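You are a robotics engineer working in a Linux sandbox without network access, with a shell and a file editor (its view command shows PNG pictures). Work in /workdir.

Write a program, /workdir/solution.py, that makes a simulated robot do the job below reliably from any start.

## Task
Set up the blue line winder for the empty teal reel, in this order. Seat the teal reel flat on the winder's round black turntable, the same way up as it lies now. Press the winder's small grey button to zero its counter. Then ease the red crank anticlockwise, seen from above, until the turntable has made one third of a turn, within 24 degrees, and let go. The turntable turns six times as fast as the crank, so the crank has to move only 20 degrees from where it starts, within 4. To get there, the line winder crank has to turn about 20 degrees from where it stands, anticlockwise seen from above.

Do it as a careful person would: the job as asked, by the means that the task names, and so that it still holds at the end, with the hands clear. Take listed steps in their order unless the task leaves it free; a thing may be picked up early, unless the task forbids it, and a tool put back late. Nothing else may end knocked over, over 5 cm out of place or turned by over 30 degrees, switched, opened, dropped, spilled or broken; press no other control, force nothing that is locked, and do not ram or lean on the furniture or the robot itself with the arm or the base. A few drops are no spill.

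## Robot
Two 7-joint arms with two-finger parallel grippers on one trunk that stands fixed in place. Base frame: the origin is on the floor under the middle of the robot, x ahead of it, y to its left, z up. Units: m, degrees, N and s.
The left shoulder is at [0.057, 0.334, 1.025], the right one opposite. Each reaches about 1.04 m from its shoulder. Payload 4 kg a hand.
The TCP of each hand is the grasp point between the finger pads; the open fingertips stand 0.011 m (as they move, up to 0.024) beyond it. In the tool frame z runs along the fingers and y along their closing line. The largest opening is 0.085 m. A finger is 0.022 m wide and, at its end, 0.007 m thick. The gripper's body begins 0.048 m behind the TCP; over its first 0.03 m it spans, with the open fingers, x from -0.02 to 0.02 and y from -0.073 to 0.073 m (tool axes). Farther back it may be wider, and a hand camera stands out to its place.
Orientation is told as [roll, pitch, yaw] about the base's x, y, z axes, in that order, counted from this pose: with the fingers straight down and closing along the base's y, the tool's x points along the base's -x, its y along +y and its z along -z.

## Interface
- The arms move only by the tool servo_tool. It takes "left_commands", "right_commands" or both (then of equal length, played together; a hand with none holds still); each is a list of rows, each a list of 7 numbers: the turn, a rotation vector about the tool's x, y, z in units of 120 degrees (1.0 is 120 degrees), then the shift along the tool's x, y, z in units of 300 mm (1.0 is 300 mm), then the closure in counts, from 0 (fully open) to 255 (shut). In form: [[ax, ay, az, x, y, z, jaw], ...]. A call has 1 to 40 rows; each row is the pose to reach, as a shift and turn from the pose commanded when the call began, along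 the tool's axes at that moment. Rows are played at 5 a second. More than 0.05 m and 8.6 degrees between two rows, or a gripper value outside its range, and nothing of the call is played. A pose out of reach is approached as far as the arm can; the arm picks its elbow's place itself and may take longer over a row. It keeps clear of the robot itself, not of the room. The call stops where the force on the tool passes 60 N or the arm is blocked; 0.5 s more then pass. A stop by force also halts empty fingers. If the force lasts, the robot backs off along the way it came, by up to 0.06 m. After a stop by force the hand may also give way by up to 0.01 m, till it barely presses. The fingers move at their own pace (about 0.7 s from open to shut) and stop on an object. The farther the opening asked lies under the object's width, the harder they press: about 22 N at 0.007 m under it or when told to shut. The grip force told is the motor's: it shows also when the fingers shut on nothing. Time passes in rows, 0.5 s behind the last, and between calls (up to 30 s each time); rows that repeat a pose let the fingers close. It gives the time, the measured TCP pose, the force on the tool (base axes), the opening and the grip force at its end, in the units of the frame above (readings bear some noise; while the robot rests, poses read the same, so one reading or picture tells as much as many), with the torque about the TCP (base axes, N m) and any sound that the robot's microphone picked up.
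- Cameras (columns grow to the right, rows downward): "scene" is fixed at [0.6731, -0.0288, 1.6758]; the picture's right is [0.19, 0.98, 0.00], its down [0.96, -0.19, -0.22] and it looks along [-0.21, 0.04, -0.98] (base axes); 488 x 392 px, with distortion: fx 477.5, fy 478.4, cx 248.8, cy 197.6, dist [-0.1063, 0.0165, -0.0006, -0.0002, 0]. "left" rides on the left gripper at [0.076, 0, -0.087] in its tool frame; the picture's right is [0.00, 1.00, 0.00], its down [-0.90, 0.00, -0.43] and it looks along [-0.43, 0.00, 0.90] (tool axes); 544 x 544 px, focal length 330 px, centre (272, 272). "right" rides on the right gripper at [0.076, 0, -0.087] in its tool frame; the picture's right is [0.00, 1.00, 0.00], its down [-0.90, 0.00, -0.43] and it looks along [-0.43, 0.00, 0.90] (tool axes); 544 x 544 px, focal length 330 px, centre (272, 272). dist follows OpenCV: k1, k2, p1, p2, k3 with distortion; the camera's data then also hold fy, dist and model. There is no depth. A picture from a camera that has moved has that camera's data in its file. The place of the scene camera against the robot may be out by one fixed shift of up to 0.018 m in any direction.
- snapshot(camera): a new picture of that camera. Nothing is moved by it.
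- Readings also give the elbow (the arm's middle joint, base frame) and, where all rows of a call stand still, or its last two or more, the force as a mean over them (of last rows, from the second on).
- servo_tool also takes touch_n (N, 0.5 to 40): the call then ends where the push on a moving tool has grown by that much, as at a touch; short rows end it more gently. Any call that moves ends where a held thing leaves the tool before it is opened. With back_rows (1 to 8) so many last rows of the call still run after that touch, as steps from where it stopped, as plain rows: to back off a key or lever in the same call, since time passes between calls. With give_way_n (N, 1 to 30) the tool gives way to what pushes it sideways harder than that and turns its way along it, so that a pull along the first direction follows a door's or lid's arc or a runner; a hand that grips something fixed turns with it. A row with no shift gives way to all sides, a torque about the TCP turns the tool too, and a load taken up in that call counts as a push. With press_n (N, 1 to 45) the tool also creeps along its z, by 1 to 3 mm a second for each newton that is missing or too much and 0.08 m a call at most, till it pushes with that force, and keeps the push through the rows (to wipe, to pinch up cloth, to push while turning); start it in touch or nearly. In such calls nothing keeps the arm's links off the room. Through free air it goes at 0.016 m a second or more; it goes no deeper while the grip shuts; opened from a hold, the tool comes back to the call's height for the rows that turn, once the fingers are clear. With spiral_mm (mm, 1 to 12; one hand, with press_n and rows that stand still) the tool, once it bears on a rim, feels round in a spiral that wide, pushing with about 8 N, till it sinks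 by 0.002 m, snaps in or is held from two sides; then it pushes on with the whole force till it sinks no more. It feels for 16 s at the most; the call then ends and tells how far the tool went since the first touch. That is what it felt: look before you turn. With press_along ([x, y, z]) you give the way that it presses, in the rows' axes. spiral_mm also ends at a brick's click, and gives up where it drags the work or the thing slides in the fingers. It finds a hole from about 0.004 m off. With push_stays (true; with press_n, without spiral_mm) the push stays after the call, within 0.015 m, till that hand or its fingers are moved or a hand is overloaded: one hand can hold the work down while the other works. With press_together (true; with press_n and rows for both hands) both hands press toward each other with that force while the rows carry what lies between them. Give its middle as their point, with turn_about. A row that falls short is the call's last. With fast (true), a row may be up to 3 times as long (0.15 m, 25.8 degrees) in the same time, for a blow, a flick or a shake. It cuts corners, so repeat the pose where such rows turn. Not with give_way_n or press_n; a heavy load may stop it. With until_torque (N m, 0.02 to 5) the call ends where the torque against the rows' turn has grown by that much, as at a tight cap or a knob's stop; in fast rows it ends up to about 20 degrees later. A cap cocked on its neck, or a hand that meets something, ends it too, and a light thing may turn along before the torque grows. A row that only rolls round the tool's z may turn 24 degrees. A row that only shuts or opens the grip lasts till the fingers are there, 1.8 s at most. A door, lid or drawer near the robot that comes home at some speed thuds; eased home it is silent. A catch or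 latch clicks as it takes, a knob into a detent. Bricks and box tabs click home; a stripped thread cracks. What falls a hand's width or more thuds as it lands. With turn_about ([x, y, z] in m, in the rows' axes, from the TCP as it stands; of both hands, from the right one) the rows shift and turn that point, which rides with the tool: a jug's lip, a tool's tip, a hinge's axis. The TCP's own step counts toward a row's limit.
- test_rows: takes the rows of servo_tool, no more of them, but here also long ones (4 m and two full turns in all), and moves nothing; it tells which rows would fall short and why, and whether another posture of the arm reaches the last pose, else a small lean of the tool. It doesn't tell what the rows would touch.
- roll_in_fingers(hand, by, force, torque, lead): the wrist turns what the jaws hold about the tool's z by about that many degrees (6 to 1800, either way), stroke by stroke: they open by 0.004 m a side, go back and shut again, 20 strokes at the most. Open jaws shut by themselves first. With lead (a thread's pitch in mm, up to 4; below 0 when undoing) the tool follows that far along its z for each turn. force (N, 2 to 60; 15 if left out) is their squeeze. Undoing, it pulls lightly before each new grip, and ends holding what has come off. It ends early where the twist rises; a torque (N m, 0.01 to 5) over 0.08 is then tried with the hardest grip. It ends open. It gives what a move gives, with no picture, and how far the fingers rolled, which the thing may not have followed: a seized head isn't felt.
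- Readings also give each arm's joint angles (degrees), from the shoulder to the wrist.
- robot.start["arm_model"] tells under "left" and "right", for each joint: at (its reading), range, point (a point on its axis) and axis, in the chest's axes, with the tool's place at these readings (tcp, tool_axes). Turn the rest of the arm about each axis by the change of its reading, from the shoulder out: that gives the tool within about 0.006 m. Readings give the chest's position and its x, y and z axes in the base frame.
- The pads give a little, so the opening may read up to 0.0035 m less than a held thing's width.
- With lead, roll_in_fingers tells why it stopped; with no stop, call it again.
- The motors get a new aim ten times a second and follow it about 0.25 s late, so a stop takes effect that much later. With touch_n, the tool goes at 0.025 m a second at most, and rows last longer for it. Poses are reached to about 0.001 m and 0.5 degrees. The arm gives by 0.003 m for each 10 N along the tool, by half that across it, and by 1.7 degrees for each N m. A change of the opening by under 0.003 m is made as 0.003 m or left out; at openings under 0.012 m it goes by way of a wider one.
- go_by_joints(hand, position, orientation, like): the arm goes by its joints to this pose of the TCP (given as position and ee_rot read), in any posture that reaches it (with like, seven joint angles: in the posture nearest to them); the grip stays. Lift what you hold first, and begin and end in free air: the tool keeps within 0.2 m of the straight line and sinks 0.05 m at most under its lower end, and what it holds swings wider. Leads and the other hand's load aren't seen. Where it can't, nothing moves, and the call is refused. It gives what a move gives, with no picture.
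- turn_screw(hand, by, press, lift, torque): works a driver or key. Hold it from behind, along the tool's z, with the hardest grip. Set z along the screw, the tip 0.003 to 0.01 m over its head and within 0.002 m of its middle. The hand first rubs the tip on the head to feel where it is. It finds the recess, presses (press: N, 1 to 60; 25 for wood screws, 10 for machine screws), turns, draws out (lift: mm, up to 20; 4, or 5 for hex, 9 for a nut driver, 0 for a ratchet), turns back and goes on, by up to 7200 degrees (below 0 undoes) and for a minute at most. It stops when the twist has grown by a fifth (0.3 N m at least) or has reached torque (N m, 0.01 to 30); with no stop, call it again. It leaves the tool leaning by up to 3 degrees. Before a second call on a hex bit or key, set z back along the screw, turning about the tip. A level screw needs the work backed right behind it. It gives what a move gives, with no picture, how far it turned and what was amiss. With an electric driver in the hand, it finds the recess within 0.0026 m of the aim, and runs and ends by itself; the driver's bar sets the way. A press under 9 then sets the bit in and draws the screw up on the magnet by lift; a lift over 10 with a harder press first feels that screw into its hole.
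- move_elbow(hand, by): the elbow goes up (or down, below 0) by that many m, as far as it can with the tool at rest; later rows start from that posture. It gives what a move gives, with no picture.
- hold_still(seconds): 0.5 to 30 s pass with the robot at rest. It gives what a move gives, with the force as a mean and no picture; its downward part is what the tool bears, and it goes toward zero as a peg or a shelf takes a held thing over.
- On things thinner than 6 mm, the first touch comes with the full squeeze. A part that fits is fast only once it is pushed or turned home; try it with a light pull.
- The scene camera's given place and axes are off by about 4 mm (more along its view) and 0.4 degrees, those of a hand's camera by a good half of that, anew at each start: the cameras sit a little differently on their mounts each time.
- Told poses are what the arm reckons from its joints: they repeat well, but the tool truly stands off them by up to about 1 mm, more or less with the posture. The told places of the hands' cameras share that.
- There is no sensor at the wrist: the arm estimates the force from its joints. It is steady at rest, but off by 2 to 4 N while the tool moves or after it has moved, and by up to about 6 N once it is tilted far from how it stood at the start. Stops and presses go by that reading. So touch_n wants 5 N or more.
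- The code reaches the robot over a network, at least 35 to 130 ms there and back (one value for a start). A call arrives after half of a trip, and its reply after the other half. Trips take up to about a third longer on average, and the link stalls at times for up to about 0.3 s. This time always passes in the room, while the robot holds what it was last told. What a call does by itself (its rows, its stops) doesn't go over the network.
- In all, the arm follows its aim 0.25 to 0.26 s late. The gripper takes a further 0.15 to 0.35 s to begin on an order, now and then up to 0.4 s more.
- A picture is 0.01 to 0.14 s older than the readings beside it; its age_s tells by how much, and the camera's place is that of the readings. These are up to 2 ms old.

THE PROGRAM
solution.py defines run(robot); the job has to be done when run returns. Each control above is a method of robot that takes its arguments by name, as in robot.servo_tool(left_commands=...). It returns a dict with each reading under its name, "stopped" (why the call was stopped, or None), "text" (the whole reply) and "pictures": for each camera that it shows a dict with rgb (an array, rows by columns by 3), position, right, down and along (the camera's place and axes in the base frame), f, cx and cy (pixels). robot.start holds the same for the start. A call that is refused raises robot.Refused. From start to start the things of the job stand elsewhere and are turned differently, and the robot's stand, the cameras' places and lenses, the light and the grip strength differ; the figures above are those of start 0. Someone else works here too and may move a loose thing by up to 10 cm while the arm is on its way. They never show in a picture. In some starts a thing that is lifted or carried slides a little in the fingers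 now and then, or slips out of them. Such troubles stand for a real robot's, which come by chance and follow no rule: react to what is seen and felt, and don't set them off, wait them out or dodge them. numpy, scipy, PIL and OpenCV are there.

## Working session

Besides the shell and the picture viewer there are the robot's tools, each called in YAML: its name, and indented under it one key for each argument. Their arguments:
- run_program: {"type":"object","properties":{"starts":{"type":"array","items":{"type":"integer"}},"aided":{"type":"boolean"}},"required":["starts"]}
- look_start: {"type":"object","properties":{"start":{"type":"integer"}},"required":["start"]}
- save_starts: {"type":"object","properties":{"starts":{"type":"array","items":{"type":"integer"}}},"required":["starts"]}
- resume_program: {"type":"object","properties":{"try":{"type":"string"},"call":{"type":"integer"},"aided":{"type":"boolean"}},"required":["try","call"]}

Start 0 reads:
time_s: 0.0
left_position: [0.4096, 0.2093, 1.113]
left_ee_rot: [-0.1, -0.1, 0.0]
left_wrist_force: [0.0, 0.0, 0.0]
left_wrist_torque: [0.0, 0.0, 0.0]
left_width: 0.0852
left_grip_force: 0.1
left_joint angles: [-35.6, 25.7, -83.9, 84.4, 25.6, 92.2, 133.5]
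left_elbow: [0.1969, 0.442, 1.407]
right_position: [0.4308, -0.1607, 1.1329]
right_ee_rot: [0.0, 0.0, -0.1]
right_wrist_force: [0.0, 0.0, 0.0]
right_wrist_torque: [0.0, 0.0, 0.0]
right_width: 0.0852
right_grip_force: 0.0
right_joint angles: [-1.5, 16.1, -36.5, 74.9, 9.5, 92.0, 146.4]
right_elbow: [0.173, -0.34, 1.43]
chest position: [0.0, 0.0, 1.0247]
chest axes: [[1.0, -0.0002, 0.0], [0.0002, 1.0, 0.0], [0.0, 0.0, 1.0]]
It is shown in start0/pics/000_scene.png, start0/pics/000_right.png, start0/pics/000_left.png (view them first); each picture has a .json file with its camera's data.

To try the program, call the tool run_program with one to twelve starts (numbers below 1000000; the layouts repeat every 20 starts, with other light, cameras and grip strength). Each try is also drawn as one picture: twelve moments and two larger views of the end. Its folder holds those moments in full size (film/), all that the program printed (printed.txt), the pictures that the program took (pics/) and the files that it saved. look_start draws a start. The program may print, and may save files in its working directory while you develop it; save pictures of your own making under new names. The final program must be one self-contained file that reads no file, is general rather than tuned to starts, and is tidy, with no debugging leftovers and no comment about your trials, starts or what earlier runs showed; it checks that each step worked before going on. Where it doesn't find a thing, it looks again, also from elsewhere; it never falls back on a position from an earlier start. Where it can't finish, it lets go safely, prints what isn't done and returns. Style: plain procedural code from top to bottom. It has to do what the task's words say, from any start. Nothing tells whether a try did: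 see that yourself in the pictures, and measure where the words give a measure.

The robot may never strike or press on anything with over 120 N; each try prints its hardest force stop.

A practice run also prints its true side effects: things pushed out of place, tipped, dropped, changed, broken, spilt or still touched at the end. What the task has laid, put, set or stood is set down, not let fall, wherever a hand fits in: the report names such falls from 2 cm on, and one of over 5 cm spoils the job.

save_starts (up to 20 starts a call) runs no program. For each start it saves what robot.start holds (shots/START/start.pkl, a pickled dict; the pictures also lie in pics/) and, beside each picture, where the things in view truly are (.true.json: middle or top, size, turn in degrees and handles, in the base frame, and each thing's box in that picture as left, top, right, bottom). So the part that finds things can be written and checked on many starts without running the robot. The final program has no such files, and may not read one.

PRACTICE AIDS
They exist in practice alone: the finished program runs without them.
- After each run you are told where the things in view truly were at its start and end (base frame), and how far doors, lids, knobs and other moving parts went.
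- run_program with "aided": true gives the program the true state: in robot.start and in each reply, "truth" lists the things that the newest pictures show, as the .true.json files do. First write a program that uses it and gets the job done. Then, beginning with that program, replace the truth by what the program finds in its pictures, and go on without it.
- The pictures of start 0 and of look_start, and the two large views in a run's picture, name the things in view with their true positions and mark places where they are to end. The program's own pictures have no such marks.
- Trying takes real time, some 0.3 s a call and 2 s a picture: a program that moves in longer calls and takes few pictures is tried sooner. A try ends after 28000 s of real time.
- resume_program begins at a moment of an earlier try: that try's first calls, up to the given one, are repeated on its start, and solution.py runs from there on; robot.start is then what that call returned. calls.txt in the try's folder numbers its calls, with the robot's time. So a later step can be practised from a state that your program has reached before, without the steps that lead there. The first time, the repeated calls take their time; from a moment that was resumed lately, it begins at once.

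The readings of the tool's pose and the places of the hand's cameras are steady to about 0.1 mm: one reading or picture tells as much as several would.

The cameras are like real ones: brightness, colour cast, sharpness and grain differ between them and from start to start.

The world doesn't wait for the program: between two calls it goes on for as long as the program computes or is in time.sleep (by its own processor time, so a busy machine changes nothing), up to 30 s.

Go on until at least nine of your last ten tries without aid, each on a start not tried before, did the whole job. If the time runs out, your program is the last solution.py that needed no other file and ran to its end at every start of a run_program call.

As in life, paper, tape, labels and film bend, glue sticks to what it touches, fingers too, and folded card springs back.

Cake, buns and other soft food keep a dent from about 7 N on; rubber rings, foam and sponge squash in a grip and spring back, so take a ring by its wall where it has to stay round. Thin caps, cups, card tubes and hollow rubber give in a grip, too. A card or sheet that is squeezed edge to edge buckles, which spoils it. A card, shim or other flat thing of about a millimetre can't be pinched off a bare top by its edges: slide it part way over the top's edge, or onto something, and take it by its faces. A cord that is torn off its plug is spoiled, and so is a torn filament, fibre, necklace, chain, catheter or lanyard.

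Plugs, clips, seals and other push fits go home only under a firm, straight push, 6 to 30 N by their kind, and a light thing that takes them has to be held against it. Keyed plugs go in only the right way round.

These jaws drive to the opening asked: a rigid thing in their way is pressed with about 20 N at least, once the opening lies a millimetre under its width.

```bash
cd /workdir; ls -laR . | head -50; for f in start0/pics/*.json; do echo $f; cat $f; echo; done; python3 -c "import cv2, scipy, numpy; print(cv2.__version__, scipy.__version__, numpy.__version__)"; nproc; free -g
```

```text
.:
total 16
drwxr-xr-x  4 agent agent 4096 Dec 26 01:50 .
drwxr-xr-x 22 root  root  4096 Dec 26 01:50 ..
drwxr-xr-x  2 agent agent 4096 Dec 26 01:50 pics
drwxr-xr-x  3 agent agent 4096 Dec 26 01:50 start0

./pics:
total 8
drwxr-xr-x 2 agent agent 4096 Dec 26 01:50 .
drwxr-xr-x 4 agent agent 4096 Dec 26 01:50 ..

./start0:
total 12
drwxr-xr-x 3 agent agent 4096 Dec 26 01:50 .
drwxr-xr-x 4 agent agent 4096 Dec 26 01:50 ..
drwxr-xr-x 2 agent agent 4096 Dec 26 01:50 pics

./start0/pics:
total 1196
drwxr-xr-x 2 agent agent   4096 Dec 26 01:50 .
drwxr-xr-x 3 agent agent   4096 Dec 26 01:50 ..
-rw-r--r-- 1 agent agent    196 Jan  1  1970 000_left.json
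-rw-r--r-- 1 agent agent 466301 Jan  1  1970 000_left.png
-rw-r--r-- 1 agent agent    196 Jan  1  1970 000_right.json
-rw-r--r-- 1 agent agent 464257 Jan  1  1970 000_right.png
-rw-r--r-- 1 agent agent    276 Jan  1  1970 000_scene.json
-rw-r--r-- 1 agent agent 269736 Jan  1  1970 000_scene.png
start0/pics/000_left.json
{"position": [0.334, 0.2099, 1.2001], "right": [-0.0005, 1.0, -0.0007], "down": [0.9015, 0.0008, 0.4328], "along": [0.4328, -0.0004, -0.9015], "f": 329.9, "cx": 272.0, "cy": 272.0, "age_s": 0.022}
start0/pics/000_right.json
{"position": [0.3544, -0.1601, 1.2191], "right": [0.0001, 1.0, 0.0004], "down": [0.9028, -0.0002, 0.4302], "along": [0.4302, 0.0003, -0.9028], "f": 329.9, "cx": 272.0, "cy": 272.0, "age_s": 0.048}
start0/pics/000_scene.json
{"position": [0.6731, -0.0288, 1.6758], "right": [0.193, 0.9812, 0.0], "down": [0.958, -0.1885, -0.2163], "along": [-0.2122, 0.0418, -0.9763], "f": 477.5, "cx": 248.8, "cy": 197.6, "fy": 478.4, "dist": [-0.1063, 0.0165, -0.0006, -0.0002, 0], "model": "radial", "age_s": 0.092}
4.12.0 1.16.1 2.3.5
2
               total        used        free      shared  buff/cache   available
Mem:               3           0           3           0           0           3
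Swap:              0           0           0
```

View /workdir/start0/pics/000_scene.png

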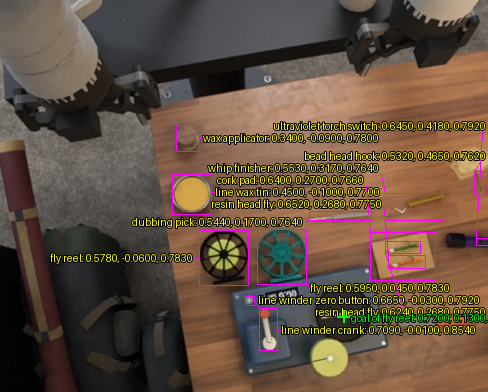

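View /workdir/start0/pics/000_right.png

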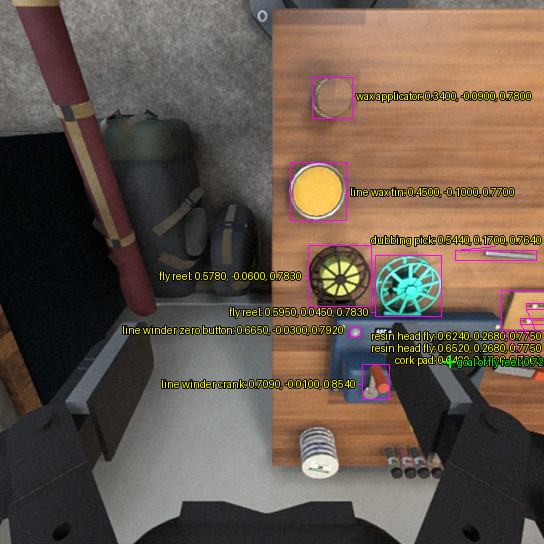

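View /workdir/start0/pics/000_left.png

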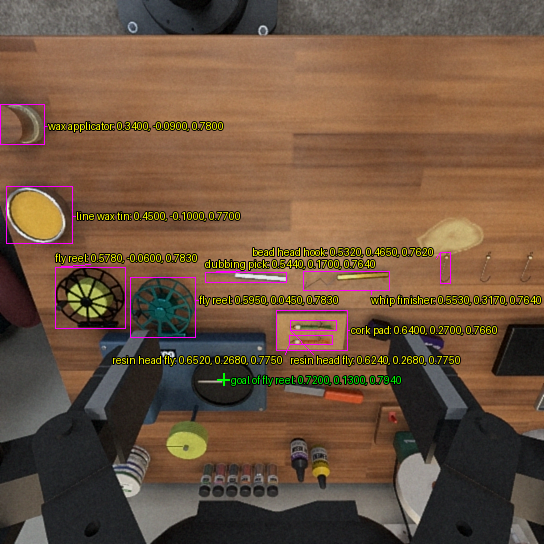

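save_starts:
  starts: [0,1,2,3,4,5,6,7,8,9,10,11,12,13,14,15,16,17,18,19]

```text
shots/0: start.pkl, pics/000_scene.true.json, pics/000_right.true.json, pics/000_left.true.json
shots/1: start.pkl, pics/000_scene.true.json, pics/000_right.true.json, pics/000_left.true.json
shots/2: start.pkl, pics/000_scene.true.json, pics/000_right.true.json, pics/000_left.true.json
shots/3: start.pkl, pics/000_scene.true.json, pics/000_right.true.json, pics/000_left.true.json
shots/4: start.pkl, pics/000_scene.true.json, pics/000_right.true.json, pics/000_left.true.json
shots/5: start.pkl, pics/000_scene.true.json, pics/000_right.true.json, pics/000_left.true.json
shots/6: start.pkl, pics/000_scene.true.json, pics/000_right.true.json, pics/000_left.true.json
shots/7: start.pkl, pics/000_scene.true.json, pics/000_right.true.json, pics/000_left.true.json
shots/8: start.pkl, pics/000_scene.true.json, pics/000_right.true.json, pics/000_left.true.json
shots/9: start.pkl, pics/000_scene.true.json, pics/000_right.true.json, pics/000_left.true.json
shots/10: start.pkl, pics/000_scene.true.json, pics/000_right.true.json, pics/000_left.true.json
shots/11: start.pkl, pics/000_scene.true.json, pics/000_right.true.json, pics/000_left.true.json
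shots/12: start.pkl, pics/000_scene.true.json, pics/000_right.true.json, pics/000_left.true.json
shots/13: start.pkl, pics/000_scene.true.json, pics/000_right.true.json, pics/000_left.true.json
shots/14: start.pkl, pics/000_scene.true.json, pics/000_right.true.json, pics/000_left.true.json
shots/15: start.pkl, pics/000_scene.true.json, pics/000_right.true.json, pics/000_left.true.json
shots/16: start.pkl, pics/000_scene.true.json, pics/000_right.true.json, pics/000_left.true.json
shots/17: start.pkl, pics/000_scene.true.json, pics/000_right.true.json, pics/000_left.true.json
shots/18: start.pkl, pics/000_scene.true.json, pics/000_right.true.json, pics/000_left.true.json
shots/19: start.pkl, pics/000_scene.true.json, pics/000_right.true.json, pics/000_left.true.json
```

```bash
cd /workdir; ls shots/0/pics; cat shots/0/pics/000_scene.true.json; echo; python3 -c "
import pickle
d=pickle.load(open('shots/0/start.pkl','rb'))
for k,v in d.items():
    if k=='pictures':
        for c,p in v.items(): print(c,{a:(b.shape if hasattr(b,'shape') and b.ndim==3 else b) for a,b in p.items()})
    else: print(k,repr(v))
"
```

```text
000_left.json
000_left.png
000_left.true.json
000_right.json
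000_right.png
000_right.true.json
000_scene.json
000_scene.png
000_scene.true.json
{"time_s": 0.0, "things": [{"name": "fly reel", "centre": [0.595, 0.045, 0.783], "size": [0.09, 0.096, 0.046], "yaw": -91.0, "tilt": 0, "foot_top_z": [0.76, 0.806], "box": [257, 229, 306, 284]}, {"name": "winder cradle", "top": [0.72, 0.13, 0.794], "size": [0.093, 0.093], "yaw": -90.0}, {"name": "line winder zero button", "centre": [0.665, -0.03, 0.792], "handles": [[0.665, -0.03, 0.794]], "moves": "slides", "axis": [0.0, 0.0, -1.0], "now": -0.0, "shut_open": [0.0, 0.003], "box": [245, 296, 254, 305]}, {"name": "line winder crank", "centre": [0.709, -0.01, 0.854], "handles": [[0.69, -0.01, 0.868]], "moves": "turns", "axis": [0.0, 0.0, 1.0], "pivot": [0.74, -0.01, 0.84], "now": 0.0, "shut_open": [0.0, 360.0], "box": [259, 308, 277, 350]}, {"name": "line wax tin", "centre": [0.45, -0.1, 0.77], "size": [0.074, 0.074, 0.02], "yaw": -90.0, "tilt": 0, "foot_top_z": [0.76, 0.78], "box": [172, 174, 211, 214]}, {"name": "wax applicator", "centre": [0.34, -0.09, 0.78], "size": [0.042, 0.041, 0.04], "yaw": -90.0, "tilt": 0, "foot_top_z": [0.76, 0.8], "box": [176, 125, 199, 151]}, {"name": "dubbing pick", "centre": [0.544, 0.17, 0.764], "size": [0.121, 0.008, 0.009], "yaw": -95.0, "tilt": 0, "foot_top_z": [0.76, 0.769], "box": [309, 211, 371, 220]}, {"name": "whip finisher", "centre": [0.553, 0.317, 0.764], "size": [0.126, 0.022, 0.009], "yaw": -86.0, "tilt": 0, "foot_top_z": [0.76, 0.769], "box": [385, 193, 443, 220]}, {"name": "fly reel", "centre": [0.578, -0.06, 0.783], "size": [0.09, 0.096, 0.046], "yaw": -90.0, "tilt": 0, "foot_top_z": [0.76, 0.806], "box": [199, 230, 248, 285]}, {"name": "resin head fly", "centre": [0.624, 0.268, 0.775], "size": [0.063, 0.017, 0.006], "yaw": -90.0, "tilt": 0, "foot_top_z":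 [0.772, 0.778], "box": [385, 241, 420, 253]}, {"name": "resin head fly", "centre": [0.652, 0.268, 0.775], "size": [0.063, 0.017, 0.006], "yaw": -90.0, "tilt": 0, "foot_top_z": [0.772, 0.778], "box": [388, 255, 425, 268]}, {"name": "cork pad", "centre": [0.64, 0.27, 0.766], "size": [0.11, 0.07, 0.012], "yaw": -90.0, "tilt": 0, "foot_top_z": [0.76, 0.772], "box": [370, 232, 435, 280]}, {"name": "bead head hook", "centre": [0.532, 0.465, 0.762], "size": [0.051, 0.006, 0.016], "yaw": -180.0, "tilt": 92, "foot_top_z": [0.757, 0.767], "box": [474, 171, 487, 195]}, {"name": "ultraviolet torch switch", "centre": [0.645, 0.418, 0.792], "handles": [[0.644, 0.416, 0.799]], "moves": "turns", "axis": [-0.97, 0.26, 0.0], "pivot": [0.645, 0.42, 0.786], "now": -18.0, "shut_open": [-18.0, 18.0], "box": [476, 238, 488, 245]}]}
stopped None
text 'time_s: 0.0\nleft_position: [0.4096, 0.2093, 1.113]\nleft_ee_rot: [-0.1, -0.1, 0.0]\nleft_wrist_force: [0.0, 0.0, 0.0]\nleft_wrist_torque: [0.0, 0.0, 0.0]\nleft_width: 0.0852\nleft_grip_force: 0.1\nleft_joint angles: [-35.6, 25.7, -83.9, 84.4, 25.6, 92.2, 133.5]\nleft_elbow: [0.1969, 0.442, 1.407]\nright_position: [0.4308, -0.1607, 1.1329]\nright_ee_rot: [0.0, 0.0, -0.1]\nright_wrist_force: [0.0, 0.0, 0.0]\nright_wrist_torque: [0.0, 0.0, 0.0]\nright_width: 0.0852\nright_grip_force: 0.0\nright_joint angles: [-1.5, 16.1, -36.5, 74.9, 9.5, 92.0, 146.4]\nright_elbow: [0.173, -0.34, 1.43]\nchest position: [0.0, 0.0, 1.0247]\nchest axes: [[1.0, -0.0002, 0.0], [0.0002, 1.0, 0.0], [0.0, 0.0, 1.0]]'
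time_s 0.0
left_position [0.4096, 0.2093, 1.113]
left_ee_rot [-0.1, -0.1, 0.0]
left_wrist_force [0.0, 0.0, 0.0]
left_wrist_torque [0.0, 0.0, 0.0]
left_width 0.0852
left_grip_force 0.1
left_joint angles [-35.6, 25.7, -83.9, 84.4, 25.6, 92.2, 133.5]
left_elbow [0.1969, 0.442, 1.407]
right_position [0.4308, -0.1607, 1.1329]
right_ee_rot [0.0, 0.0, -0.1]
right_wrist_force [0.0, 0.0, 0.0]
right_wrist_torque [0.0, 0.0, 0.0]
right_width 0.0852
right_grip_force 0.0
right_joint angles [-1.5, 16.1, -36.5, 74.9, 9.5, 92.0, 146.4]
right_elbow [0.173, -0.34, 1.43]
chest position [0.0, 0.0, 1.0247]
chest axes [[1.0, -0.0002, 0.0], [0.0002, 1.0, 0.0], [0.0, 0.0, 1.0]]
scene {'position': array([ 0.6731, -0.0288,  1.6758]), 'right': array([0.193 , 0.9812, 0.    ]), 'down': array([ 0.958 , -0.1885, -0.2163]), 'along': array([-0.2122,  0.0418, -0.9763]), 'f': 477.5, 'cx': 248.8, 'cy': 197.6, 'fy': 478.4, 'dist': array([-0.1063,  0.0165, -0.0006, -0.0002,  0.    ]), 'model': 'radial', 'age_s': 0.092, 'rgb': (392, 488, 3)}
right {'position': array([ 0.3544, -0.1601,  1.2191]), 'right': array([1.e-04, 1.e+00, 4.e-04]), 'down': array([ 9.028e-01, -2.000e-04,  4.302e-01]), 'along': array([ 4.302e-01,  3.000e-04, -9.028e-01]), 'f': 329.9, 'cx': 272.0, 'cy': 272.0, 'age_s': 0.048, 'rgb': (544, 544, 3)}
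left {'position': array([0.334 , 0.2099, 1.2001]), 'right': array([-5.e-04,  1.e+00, -7.e-04]), 'down': array([9.015e-01, 8.000e-04, 4.328e-01]), 'along': array([ 4.328e-01, -4.000e-04, -9.015e-01]), 'f': 329.9, 'cx': 272.0, 'cy': 272.0, 'age_s': 0.022, 'rgb': (544, 544, 3)}
arm_model {'left': {'at': [-35.58, 25.66, -83.85, 84.45, 25.57, 92.22, 133.54], 'range': [[-175.0, 175.0], [-126.0, 126.0], [-175.0, 175.0], [2.0, 145.0], [-175.0, 175.0], [-117.0, 117.0], [-175.0, 175.0]], 'point': [[0.06, 0.33, -0.1284], [0.0569, 0.3344, 0.0], [0.1273, 0.3926, 0.1896], [0.1971, 0.4417, 0.382], [0.3362, 0.2868, 0.3933], [0.409, 0.2099, 0.3977], [0.4092, 0.2096, 0.2302]], 'axis': [[0.0, 0.0, -1.0], [-0.5818, 0.8133, 0.0], [0.3522, 0.2519, 0.9014], [0.6666, 0.6085, -0.4305], [0.688, -0.7246, 0.0411], [0.7252, 0.6886, 0.0008], [0.0022, -0.0012, -1.0]], 'slides': [False, False, False, False, False, False, False], 'tcp': [0.4096, 0.2094, 0.0882], 'tool_axes': [[-1.0, 0.0004, -0.0022], [0.0004, 1.0, -0.0012], [0.0022, -0.0012, -1.0]]}, 'right': {'at': [-1.53, 16.1, -36.51, 74.89, 9.5, 92.05, 146.41], 'range': [[-175.0, 175.0], [-126.0, 126.0], [-175.0, 175.0], [2.0, 145.0], [-175.0, 175.0], [-117.0, 117.0], [-175.0, 175.0]], 'point': [[0.06, -0.33, -0.1284], [0.0599, -0.3354, 0.0], [0.118, -0.3433, 0.2021], [0.1728, -0.3396, 0.4053], [0.3429, -0.2193, 0.4137], [0.4311, -0.1607, 0.4174], [0.4309, -0.1605, 0.25]], 'axis': [[0.0, 0.0, 1.0], [0.0267, 0.9996, 0.0], [-0.2773, 0.0074, -0.9608], [-0.5499, 0.8187, 0.165], [-0.8329, -0.5523, -0.0353], [-0.5527, 0.8334, 0.0001], [0.0004, 0.0001, 1.0]], 'slides': [False, False, False, False, False, False, False], 'tcp': [0.4308, -0.1606, 0.1079], 'tool_axes': [[-1.0, 0.0007, 0.0004], [0.0007, 1.0, -0.0001], [-0.0004, -0.0001, -1.0]]}}
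```

```bash
cd /workdir; cat > summ.py <<'E'
import json,pickle
for s in range(20):
    d=pickle.load(open(f'shots/{s}/start.pkl','rb'))
    th={}
    for c in ['scene','left','right']:
        for t in json.load(open(f'shots/{s}/pics/000_{c}.true.json'))['things']:
            if any(k in t['name'] for k in ['reel','winder']):
                key=(t['name'],tuple(t.get('centre',t.get('top'))))
                th.setdefault(key,[t,''])[1]+=c[0]
    print('---',s,'L',d['left_position'],d['left_ee_rot'],'R',d['right_position'],d['right_ee_rot'],'chest',d['chest position'],'cam',d['pictures']['scene']['position'],d['pictures']['scene']['along'],d['pictures']['scene']['f'], d['pictures']['left']['f'])
    for k,(t,c) in sorted(th.items()):
        print('  ',c,{a:b for a,b in t.items() if a not in('box','moves','axis','shut_open','tilt')})
E
python3 summ.py
```

```text
--- 0 L [0.4096, 0.2093, 1.113] [-0.1, -0.1, 0.0] R [0.4308, -0.1607, 1.1329] [0.0, 0.0, -0.1] chest [0.0, 0.0, 1.0247] cam [ 0.6731 -0.0288  1.6758] [-0.2122  0.0418 -0.9763] 477.5 329.9
   slr {'name': 'fly reel', 'centre': [0.578, -0.06, 0.783], 'size': [0.09, 0.096, 0.046], 'yaw': -90.0, 'foot_top_z': [0.76, 0.806]}
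   slr {'name': 'fly reel', 'centre': [0.595, 0.045, 0.783], 'size': [0.09, 0.096, 0.046], 'yaw': -91.0, 'foot_top_z': [0.76, 0.806]}
   slr {'name': 'line winder crank', 'centre': [0.709, -0.01, 0.854], 'handles': [[0.69, -0.01, 0.868]], 'pivot': [0.74, -0.01, 0.84], 'now': 0.0}
   slr {'name': 'line winder zero button', 'centre': [0.665, -0.03, 0.792], 'handles': [[0.665, -0.03, 0.794]], 'now': -0.0}
   slr {'name': 'winder cradle', 'top': [0.72, 0.13, 0.794], 'size': [0.093, 0.093], 'yaw': -90.0}
--- 1 L [0.4413, 0.1268, 1.0649] [-0.2, 0.1, 0.3] R [0.4161, -0.1962, 1.1026] [0.1, 0.0, 0.0] chest [-0.0, 0.0001, 1.025] cam [ 0.7721 -0.2562  1.6637] [-0.1506  0.3389 -0.9287] 459.6 329.9
   slr {'name': 'fly reel', 'centre': [0.678, -0.11, 0.783], 'size': [0.09, 0.096, 0.046], 'yaw': -90.0, 'foot_top_z': [0.76, 0.806]}
   slr {'name': 'fly reel', 'centre': [0.678, 0.02, 0.783], 'size': [0.09, 0.096, 0.046], 'yaw': -90.0, 'foot_top_z': [0.76, 0.806]}
   slr {'name': 'line winder crank', 'centre': [0.809, -0.06, 0.854], 'handles': [[0.79, -0.06, 0.868]], 'pivot': [0.84, -0.06, 0.84], 'now': 0.0}
   slr {'name': 'line winder zero button', 'centre': [0.765, -0.08, 0.792], 'handles': [[0.765, -0.08, 0.794]], 'now': -0.0}
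   slr {'name': 'winder cradle', 'top': [0.82, 0.08, 0.794], 'size': [0.093, 0.093], 'yaw': -90.0}
--- 2 L [0.4442, 0.1195, 1.1315] [0.0, 0.0, 0.0] R [0.474, -0.266, 1.0444] [0.0, 0.0, -0.1] chest [-0.0002, -0.0001, 1.0247] cam [0.825  0.0309 1.6621] [-0.3072 -0.0904 -0.9474] 477.5 329.9
   slr {'name': 'fly reel', 'centre': [0.628, -0.11, 0.783], 'size': [0.09, 0.096, 0.046], 'yaw': -90.0, 'foot_top_z': [0.76, 0.806]}
   slr {'name': 'fly reel', 'centre': [0.628, 0.02, 0.783], 'size': [0.09, 0.096, 0.046], 'yaw': -90.0, 'foot_top_z': [0.76, 0.806]}
   slr {'name': 'line winder crank', 'centre': [0.759, -0.06, 0.854], 'handles': [[0.74, -0.06, 0.868]], 'pivot': [0.79, -0.06, 0.84], 'now': 0.0}
   slr {'name': 'line winder zero button', 'centre': [0.715, -0.08, 0.792], 'handles': [[0.715, -0.08, 0.794]], 'now': -0.0}
   slr {'name': 'winder cradle', 'top': [0.77, 0.08, 0.794], 'size': [0.093, 0.093], 'yaw': -90.0}
--- 3 L [0.4399, 0.1365, 1.0875] [0.0, -0.3, 0.0] R [0.4332, -0.1546, 1.1262] [0.0, 0.0, -0.1] chest [0.0001, -0.0, 1.0248] cam [ 0.6461 -0.0373  1.6936] [-0.092   0.0468 -0.9947] 440.5 329.9
   slr {'name': 'fly reel', 'centre': [0.628, -0.06, 0.783], 'size': [0.09, 0.096, 0.046], 'yaw': -90.0, 'foot_top_z': [0.76, 0.806]}
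   slr {'name': 'fly reel', 'centre': [0.628, 0.07, 0.783], 'size': [0.09, 0.096, 0.046], 'yaw': -90.0, 'foot_top_z': [0.76, 0.806]}
   slr {'name': 'line winder cradle', 'centre': [0.77, 0.13, 0.794], 'pivot': [0.77, 0.13, 0.79], 'now': 0.0}
   slr {'name': 'line winder crank', 'centre': [0.759, -0.01, 0.854], 'handles': [[0.74, -0.01, 0.868]], 'pivot': [0.79, -0.01, 0.84], 'now': 0.0}
   slr {'name': 'line winder zero button', 'centre': [0.715, -0.03, 0.792], 'handles': [[0.715, -0.03, 0.794]], 'now': -0.0}
   slr {'name': 'winder cradle', 'top': [0.77, 0.13, 0.794], 'size': [0.093, 0.093], 'yaw': -90.0}
--- 4 L [0.4213, 0.1839, 1.066] [0.0, 0.0, 0.0] R [0.4258, -0.1743, 1.1088] [0.0, -0.1, -0.3] chest [0.0001, 0.0002, 1.0249] cam [0.8221 0.2057 1.6666] [-0.3009 -0.2729 -0.9138] 392.1 329.9
   slr {'name': 'fly reel', 'centre': [0.678, -0.06, 0.783], 'size': [0.09, 0.096, 0.046], 'yaw': -90.0, 'foot_top_z': [0.76, 0.806]}
   slr {'name': 'fly reel', 'centre': [0.678, 0.07, 0.783], 'size': [0.09, 0.096, 0.046], 'yaw': -90.0, 'foot_top_z': [0.76, 0.806]}
   slr {'name': 'line winder crank', 'centre': [0.809, -0.01, 0.854], 'handles': [[0.79, -0.01, 0.868]], 'pivot': [0.84, -0.01, 0.84], 'now': 0.0}
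   slr {'name': 'line winder zero button', 'centre': [0.765, -0.03, 0.792], 'handles': [[0.765, -0.03, 0.794]], 'now': -0.0}
   slr {'name': 'winder cradle', 'top': [0.82, 0.13, 0.794], 'size': [0.093, 0.093], 'yaw': -90.0}
--- 5 L [0.4352, 0.149, 1.1238] [0.0, 0.0, 0.0] R [0.408, -0.2118, 1.0955] [0.1, 0.0, 0.0] chest [0.0, -0.0001, 1.025] cam [ 0.7608 -0.1853  1.653 ] [-0.2808  0.293  -0.914 ] 459.7 329.9
   slr {'name': 'fly reel', 'centre': [0.578, -0.06, 0.783], 'size': [0.09, 0.096, 0.046], 'yaw': -90.0, 'foot_top_z': [0.76, 0.806]}
   slr {'name': 'fly reel', 'centre': [0.578, 0.07, 0.783], 'size': [0.09, 0.096, 0.046], 'yaw': -90.0, 'foot_top_z': [0.76, 0.806]}
   slr {'name': 'line winder cradle', 'centre': [0.72, 0.13, 0.794], 'pivot': [0.72, 0.13, 0.79], 'now': 0.0}
   slr {'name': 'line winder crank', 'centre': [0.709, -0.01, 0.854], 'handles': [[0.69, -0.01, 0.868]], 'pivot': [0.74, -0.01, 0.84], 'now': 0.0}
   slr {'name': 'line winder supply spool', 'centre': [0.78, 0.08, 0.854], 'pivot': [0.78, 0.08, 0.85], 'now': 0.0}
   slr {'name': 'line winder zero button', 'centre': [0.665, -0.03, 0.792], 'handles': [[0.665, -0.03, 0.794]], 'now': -0.0}
   slr {'name': 'winder cradle', 'top': [0.72, 0.13, 0.794], 'size': [0.093, 0.093], 'yaw': -90.0}
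--- 6 L [0.4342, 0.1523, 1.0781] [0.0, 0.0, 0.0] R [0.4103, -0.2074, 1.1524] [0.0, 0.0, 0.0] chest [-0.0003, 0.0, 1.0246] cam [ 0.7315 -0.0072  1.7394] [-0.1872 -0.0323 -0.9818] 403.0 329.9
   slr {'name': 'fly reel', 'centre': [0.678, 0.02, 0.783], 'size': [0.09, 0.096, 0.046], 'yaw': -90.0, 'foot_top_z': [0.76, 0.806]}
   slr {'name': 'line winder crank', 'centre': [0.809, -0.06, 0.854], 'handles': [[0.79, -0.06, 0.868]], 'pivot': [0.84, -0.06, 0.84], 'now': 0.0}
   slr {'name': 'line winder zero button', 'centre': [0.765, -0.08, 0.792], 'handles': [[0.765, -0.08, 0.794]], 'now': -0.0}
   slr {'name': 'winder cradle', 'top': [0.82, 0.08, 0.794], 'size': [0.093, 0.093], 'yaw': -90.0}
--- 7 L [0.5061, 0.1977, 1.045] [0.0, 0.1, 0.0] R [0.4194, -0.1887, 1.118] [0.1, -0.1, 0.0] chest [-0.0001, 0.0, 1.0248] cam [ 0.7441 -0.2505  1.6413] [-0.1864  0.3359 -0.9233] 448.1 329.9
   slr {'name': 'fly reel', 'centre': [0.628, 0.02, 0.783], 'size': [0.09, 0.096, 0.046], 'yaw': -90.0, 'foot_top_z': [0.76, 0.806]}
   slr {'name': 'line winder cradle', 'centre': [0.77, 0.08, 0.794], 'pivot': [0.77, 0.08, 0.79], 'now': 0.0}
   slr {'name': 'line winder crank', 'centre': [0.759, -0.06, 0.854], 'handles': [[0.74, -0.06, 0.868]], 'pivot': [0.79, -0.06, 0.84], 'now': 0.0}
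   slr {'name': 'line winder zero button', 'centre': [0.715, -0.08, 0.792], 'handles': [[0.715, -0.08, 0.794]], 'now': -0.0}
   slr {'name': 'winder cradle', 'top': [0.77, 0.08, 0.794], 'size': [0.093, 0.093], 'yaw': -90.0}
--- 8 L [0.4219, 0.1829, 1.1029] [0.0, 0.0, 0.0] R [0.5103, -0.1862, 1.0479] [0.0, 0.0, 0.0] chest [0.0, -0.0001, 1.0247] cam [ 0.7775 -0.0104  1.6775] [-0.2889  0.0106 -0.9573] 477.5 329.9
   slr {'name': 'fly reel', 'centre': [0.628, -0.06, 0.783], 'size': [0.09, 0.096, 0.046], 'yaw': -90.0, 'foot_top_z': [0.76, 0.806]}
   slr {'name': 'fly reel', 'centre': [0.628, 0.07, 0.783], 'size': [0.09, 0.096, 0.046], 'yaw': -90.0, 'foot_top_z': [0.76, 0.806]}
   slr {'name': 'line winder crank', 'centre': [0.759, -0.01, 0.854], 'handles': [[0.74, -0.01, 0.868]], 'pivot': [0.79, -0.01, 0.84], 'now': 0.0}
   slr {'name': 'line winder zero button', 'centre': [0.715, -0.03, 0.792], 'handles': [[0.715, -0.03, 0.794]], 'now': -0.0}
   slr {'name': 'winder cradle', 'top': [0.77, 0.13, 0.794], 'size': [0.093, 0.093], 'yaw': -90.0}
--- 9 L [0.4224, 0.1812, 1.0664] [0.0, 0.0, 0.0] R [0.423, -0.1797, 1.1106] [0.1, 0.0, 0.0] chest [0.0, 0.0, 1.0245] cam [0.7009 0.0409 1.7177] [-0.1334 -0.0415 -0.9902] 391.3 329.9
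   slr {'name': 'fly reel', 'centre': [0.678, -0.06, 0.783], 'size': [0.09, 0.096, 0.046], 'yaw': -90.0, 'foot_top_z': [0.76, 0.806]}
   slr {'name': 'fly reel', 'centre': [0.678, 0.07, 0.783], 'size': [0.09, 0.096, 0.046], 'yaw': -90.0, 'foot_top_z': [0.76, 0.806]}
   slr {'name': 'line winder crank', 'centre': [0.809, -0.01, 0.854], 'handles': [[0.79, -0.01, 0.868]], 'pivot': [0.84, -0.01, 0.84], 'now': 0.0}
   slr {'name': 'line winder zero button', 'centre': [0.765, -0.03, 0.792], 'handles': [[0.765, -0.03, 0.794]], 'now': -0.0}
   slr {'name': 'winder cradle', 'top': [0.82, 0.13, 0.794], 'size': [0.093, 0.093], 'yaw': -90.0}
--- 10 L [0.436, 0.1455, 1.0691] [0.0, 0.0, 0.0] R [0.43, -0.1628, 1.1339] [0.0, 0.1, -0.1] chest [-0.0, 0.0001, 1.0249] cam [ 0.6096 -0.0371  1.694 ] [-0.1094  0.053  -0.9926] 444.4 329.9
   slr {'name': 'fly reel', 'centre': [0.578, -0.06, 0.783], 'size': [0.09, 0.096, 0.046], 'yaw': -90.0, 'foot_top_z': [0.76, 0.806]}
   slr {'name': 'fly reel', 'centre': [0.578, 0.07, 0.783], 'size': [0.09, 0.096, 0.046], 'yaw': -90.0, 'foot_top_z': [0.76, 0.806]}
   slr {'name': 'line winder cradle', 'centre': [0.72, 0.13, 0.794], 'pivot': [0.72, 0.13, 0.79], 'now': 0.0}
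   slr {'name': 'line winder crank', 'centre': [0.709, -0.01, 0.854], 'handles': [[0.69, -0.01, 0.868]], 'pivot': [0.74, -0.01, 0.84], 'now': 0.0}
   slr {'name': 'line winder supply spool', 'centre': [0.78, 0.08, 0.854], 'pivot': [0.78, 0.08, 0.85], 'now': 0.0}
   slr {'name': 'line winder zero button', 'centre': [0.665, -0.03, 0.792], 'handles': [[0.665, -0.03, 0.794]], 'now': -0.0}
   slr {'name': 'winder cradle', 'top': [0.72, 0.13, 0.794], 'size': [0.093, 0.093], 'yaw': -90.0}
--- 11 L [0.4343, 0.15, 1.1215] [0.0, 0.0, 0.0] R [0.4032, -0.2216, 1.1097] [0.0, -0.3, 0.0] chest [0.0002, 0.0001, 1.0249] cam [ 0.7203 -0.1068  1.7228] [-0.1028  0.1654 -0.9809] 391.8 329.9
   slr {'name': 'fly reel', 'centre': [0.678, -0.11, 0.783], 'size': [0.09, 0.096, 0.046], 'yaw': -90.0, 'foot_top_z': [0.76, 0.806]}
   slr {'name': 'fly reel', 'centre': [0.678, 0.02, 0.783], 'size': [0.09, 0.096, 0.046], 'yaw': -90.0, 'foot_top_z': [0.76, 0.806]}
   slr {'name': 'line winder crank', 'centre': [0.809, -0.06, 0.854], 'handles': [[0.79, -0.06, 0.868]], 'pivot': [0.84, -0.06, 0.84], 'now': 0.0}
   slr {'name': 'line winder zero button', 'centre': [0.765, -0.08, 0.792], 'handles': [[0.765, -0.08, 0.794]], 'now': -0.0}
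   slr {'name': 'winder cradle', 'top': [0.82, 0.08, 0.794], 'size': [0.093, 0.093], 'yaw': -90.0}
--- 12 L [0.4316, 0.1588, 1.1124] [0.0, 0.0, 0.0] R [0.4221, -0.1826, 1.095] [0.1, -0.1, 0.0] chest [0.0002, 0.0002, 1.0247] cam [ 0.5877 -0.2939  1.6337] [-0.0114  0.3634 -0.9316] 477.5 329.9
   slr {'name': 'fly reel', 'centre': [0.628, -0.11, 0.783], 'size': [0.09, 0.096, 0.046], 'yaw': -90.0, 'foot_top_z': [0.76, 0.806]}
   slr {'name': 'fly reel', 'centre': [0.628, 0.02, 0.783], 'size': [0.09, 0.096, 0.046], 'yaw': -90.0, 'foot_top_z': [0.76, 0.806]}
   slr {'name': 'line winder crank', 'centre': [0.759, -0.06, 0.854], 'handles': [[0.74, -0.06, 0.868]], 'pivot': [0.79, -0.06, 0.84], 'now': 0.0}
   slr {'name': 'line winder zero button', 'centre': [0.715, -0.08, 0.792], 'handles': [[0.715, -0.08, 0.794]], 'now': -0.0}
   slr {'name': 'winder cradle', 'top': [0.77, 0.08, 0.794], 'size': [0.093, 0.093], 'yaw': -90.0}
--- 13 L [0.4279, 0.1676, 1.1417] [-0.2, -0.1, -0.2] R [0.4111, -0.206, 1.1203] [0.1, -0.1, 0.0] chest [-0.0001, 0.0003, 1.0247] cam [0.707  0.0032 1.6998] [-0.197   0.024  -0.9801] 460.0 329.9
   slr {'name': 'fly reel', 'centre': [0.628, -0.06, 0.783], 'size': [0.09, 0.096, 0.046], 'yaw': -90.0, 'foot_top_z': [0.76, 0.806]}
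   slr {'name': 'fly reel', 'centre': [0.628, 0.07, 0.783], 'size': [0.09, 0.096, 0.046], 'yaw': -90.0, 'foot_top_z': [0.76, 0.806]}
   slr {'name': 'line winder crank', 'centre': [0.759, -0.01, 0.854], 'handles': [[0.74, -0.01, 0.868]], 'pivot': [0.79, -0.01, 0.84], 'now': 0.0}
   slr {'name': 'line winder zero button', 'centre': [0.715, -0.03, 0.792], 'handles': [[0.715, -0.03, 0.794]], 'now': -0.0}
   slr {'name': 'winder cradle', 'top': [0.77, 0.13, 0.794], 'size': [0.093, 0.093], 'yaw': -90.0}
--- 14 L [0.4311, 0.1596, 1.0942] [0.0, 0.0, 0.0] R [0.4145, -0.199, 1.1086] [0.1, -0.1, 0.0] chest [-0.0002, 0.0001, 1.0246] cam [ 0.8291 -0.0571  1.7023] [-0.3127  0.0544 -0.9483] 474.7 329.9
   slr {'name': 'fly reel', 'centre': [0.678, -0.06, 0.783], 'size': [0.09, 0.096, 0.046], 'yaw': -90.0, 'foot_top_z': [0.76, 0.806]}
   slr {'name': 'fly reel', 'centre': [0.678, 0.07, 0.783], 'size': [0.09, 0.096, 0.046], 'yaw': -90.0, 'foot_top_z': [0.76, 0.806]}
   slr {'name': 'line winder crank', 'centre': [0.809, -0.01, 0.854], 'handles': [[0.79, -0.01, 0.868]], 'pivot': [0.84, -0.01, 0.84], 'now': 0.0}
   slr {'name': 'line winder zero button', 'centre': [0.765, -0.03, 0.792], 'handles': [[0.765, -0.03, 0.794]], 'now': -0.0}
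   slr {'name': 'winder cradle', 'top': [0.82, 0.13, 0.794], 'size': [0.093, 0.093], 'yaw': -90.0}
--- 15 L [0.4174, 0.1933, 1.1497] [0.0, 0.0, 0.0] R [0.4226, -0.1812, 1.1171] [0.0, 0.0, 0.0] chest [-0.0, 0.0001, 1.0248] cam [ 0.8119 -0.1092  1.6382] [-0.4108  0.1582 -0.8979] 439.3 329.9
   slr {'name': 'fly reel', 'centre': [0.578, -0.06, 0.783], 'size': [0.09, 0.096, 0.046], 'yaw': -90.0, 'foot_top_z': [0.76, 0.806]}
   slr {'name': 'fly reel', 'centre': [0.578, 0.07, 0.783], 'size': [0.09, 0.096, 0.046], 'yaw': -90.0, 'foot_top_z': [0.76, 0.806]}
   slr {'name': 'line winder crank', 'centre': [0.709, -0.01, 0.854], 'handles': [[0.69, -0.01, 0.868]], 'pivot': [0.74, -0.01, 0.84], 'now': 0.0}
   slr {'name': 'line winder zero button', 'centre': [0.665, -0.03, 0.792], 'handles': [[0.665, -0.03, 0.794]], 'now': -0.0}
   slr {'name': 'winder cradle', 'top': [0.72, 0.13, 0.794], 'size': [0.093, 0.093], 'yaw': -90.0}
--- 16 L [0.4364, 0.1446, 1.0746] [0.0, -0.1, 0.0] R [0.437, -0.1437, 1.1] [0.0, 0.0, 0.0] chest [0.0002, 0.0003, 1.0249] cam [ 0.63   -0.1014  1.6853] [-0.0358  0.1669 -0.9853] 477.5 329.9
   slr {'name': 'fly reel', 'centre': [0.628, -0.06, 0.783], 'size': [0.09, 0.096, 0.046], 'yaw': -90.0, 'foot_top_z': [0.76, 0.806]}
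   slr {'name': 'fly reel', 'centre': [0.628, 0.07, 0.783], 'size': [0.09, 0.096, 0.046], 'yaw': -90.0, 'foot_top_z': [0.76, 0.806]}
   slr {'name': 'line winder cradle', 'centre': [0.77, 0.13, 0.794], 'pivot': [0.77, 0.13, 0.79], 'now': 0.0}
   slr {'name': 'line winder crank', 'centre': [0.759, -0.01, 0.854], 'handles': [[0.74, -0.01, 0.868]], 'pivot': [0.79, -0.01, 0.84], 'now': 0.0}
   slr {'name': 'line winder zero button', 'centre': [0.715, -0.03, 0.792], 'handles': [[0.715, -0.03, 0.794]], 'now': -0.0}
   slr {'name': 'winder cradle', 'top': [0.77, 0.13, 0.794], 'size': [0.093, 0.093], 'yaw': -90.0}
--- 17 L [0.4219, 0.1829, 1.0697] [-0.1, 0.0, 0.0] R [0.4189, -0.191, 1.0869] [0.0, -0.1, -0.1] chest [0.0001, -0.0001, 1.0248] cam [ 0.8716 -0.1215  1.6711] [-0.3636  0.1586 -0.9179] 437.2 329.9
   slr {'name': 'fly reel', 'centre': [0.678, -0.06, 0.783], 'size': [0.09, 0.096, 0.046], 'yaw': -90.0, 'foot_top_z': [0.76, 0.806]}
   slr {'name': 'fly reel', 'centre': [0.678, 0.07, 0.783], 'size': [0.09, 0.096, 0.046], 'yaw': -90.0, 'foot_top_z': [0.76, 0.806]}
   slr {'name': 'line winder crank', 'centre': [0.809, -0.01, 0.854], 'handles': [[0.79, -0.01, 0.868]], 'pivot': [0.84, -0.01, 0.84], 'now': 0.0}
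   slr {'name': 'line winder zero button', 'centre': [0.765, -0.03, 0.792], 'handles': [[0.765, -0.03, 0.794]], 'now': -0.0}
   slr {'name': 'winder cradle', 'top': [0.82, 0.13, 0.794], 'size': [0.093, 0.093], 'yaw': -90.0}
--- 18 L [0.4239, 0.1781, 1.0735] [0.0, 0.0, 0.0] R [0.4253, -0.1758, 1.079] [0.0, -0.1, -0.1] chest [-0.0, -0.0, 1.0248] cam [ 0.7158 -0.1084  1.671 ] [-0.2285  0.1916 -0.9545] 468.3 329.9
   slr {'name': 'fly reel', 'centre': [0.578, -0.06, 0.783], 'size': [0.09, 0.096, 0.046], 'yaw': -90.0, 'foot_top_z': [0.76, 0.806]}
   slr {'name': 'fly reel', 'centre': [0.578, 0.07, 0.783], 'size': [0.09, 0.096, 0.046], 'yaw': -90.0, 'foot_top_z': [0.76, 0.806]}
   slr {'name': 'line winder cradle', 'centre': [0.72, 0.13, 0.794], 'pivot': [0.72, 0.13, 0.79], 'now': 0.0}
   slr {'name': 'line winder crank', 'centre': [0.709, -0.01, 0.854], 'handles': [[0.69, -0.01, 0.868]], 'pivot': [0.74, -0.01, 0.84], 'now': 0.0}
   slr {'name': 'line winder supply spool', 'centre': [0.78, 0.08, 0.854], 'pivot': [0.78, 0.08, 0.85], 'now': 0.0}
   slr {'name': 'line winder zero button', 'centre': [0.665, -0.03, 0.792], 'handles': [[0.665, -0.03, 0.794]], 'now': -0.0}
   slr {'name': 'winder cradle', 'top': [0.72, 0.13, 0.794], 'size': [0.093, 0.093], 'yaw': -90.0}
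--- 19 L [0.4229, 0.1802, 1.1011] [0.0, 0.0, 0.0] R [0.4166, -0.1947, 1.0809] [0.1, -0.1, 0.0] chest [-0.0002, -0.0001, 1.0248] cam [0.6115 0.0548 1.6965] [-0.0999 -0.0626 -0.993 ] 422.6 329.9
   slr {'name': 'fly reel', 'centre': [0.578, -0.06, 0.783], 'size': [0.09, 0.096, 0.046], 'yaw': -90.0, 'foot_top_z': [0.76, 0.806]}
   slr {'name': 'fly reel', 'centre': [0.578, 0.07, 0.783], 'size': [0.09, 0.096, 0.046], 'yaw': -90.0, 'foot_top_z': [0.76, 0.806]}
   slr {'name': 'line winder cradle', 'centre': [0.72, 0.13, 0.794], 'pivot': [0.72, 0.13, 0.79], 'now': 0.0}
   slr {'name': 'line winder crank', 'centre': [0.709, -0.01, 0.854], 'handles': [[0.69, -0.01, 0.868]], 'pivot': [0.74, -0.01, 0.84], 'now': 0.0}
   slr {'name': 'line winder supply spool', 'centre': [0.78, 0.08, 0.854], 'pivot': [0.78, 0.08, 0.85], 'now': 0.0}
   slr {'name': 'line winder zero button', 'centre': [0.665, -0.03, 0.792], 'handles': [[0.665, -0.03, 0.794]], 'now': -0.0}
   slr {'name': 'winder cradle', 'top': [0.72, 0.13, 0.794], 'size': [0.093, 0.093], 'yaw': -90.0}
```

```bash
cd /workdir; mkdir -p view; cat > mont.py <<'E'
import cv2,numpy as np,pickle
ims=[]
for s in range(20):
    d=pickle.load(open(f'shots/{s}/start.pkl','rb'))
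    im=d['pictures']['scene']['rgb'][:,:,::-1].copy()
    im=cv2.resize(im,(488,392))
    cv2.putText(im,str(s),(5,25),0,0.9,(0,255,255),2)
    ims.append(im)
for k in range(2):
    part=ims[k*10:k*10+10]+[np.zeros_like(ims[0])]*2
    cv2.imwrite(f'view/scenes{k}.png',np.vstack([np.hstack(part[i*4:i*4+4]) for i in range(3)]))
E
python3 mont.py
```

```text
(no output)
```

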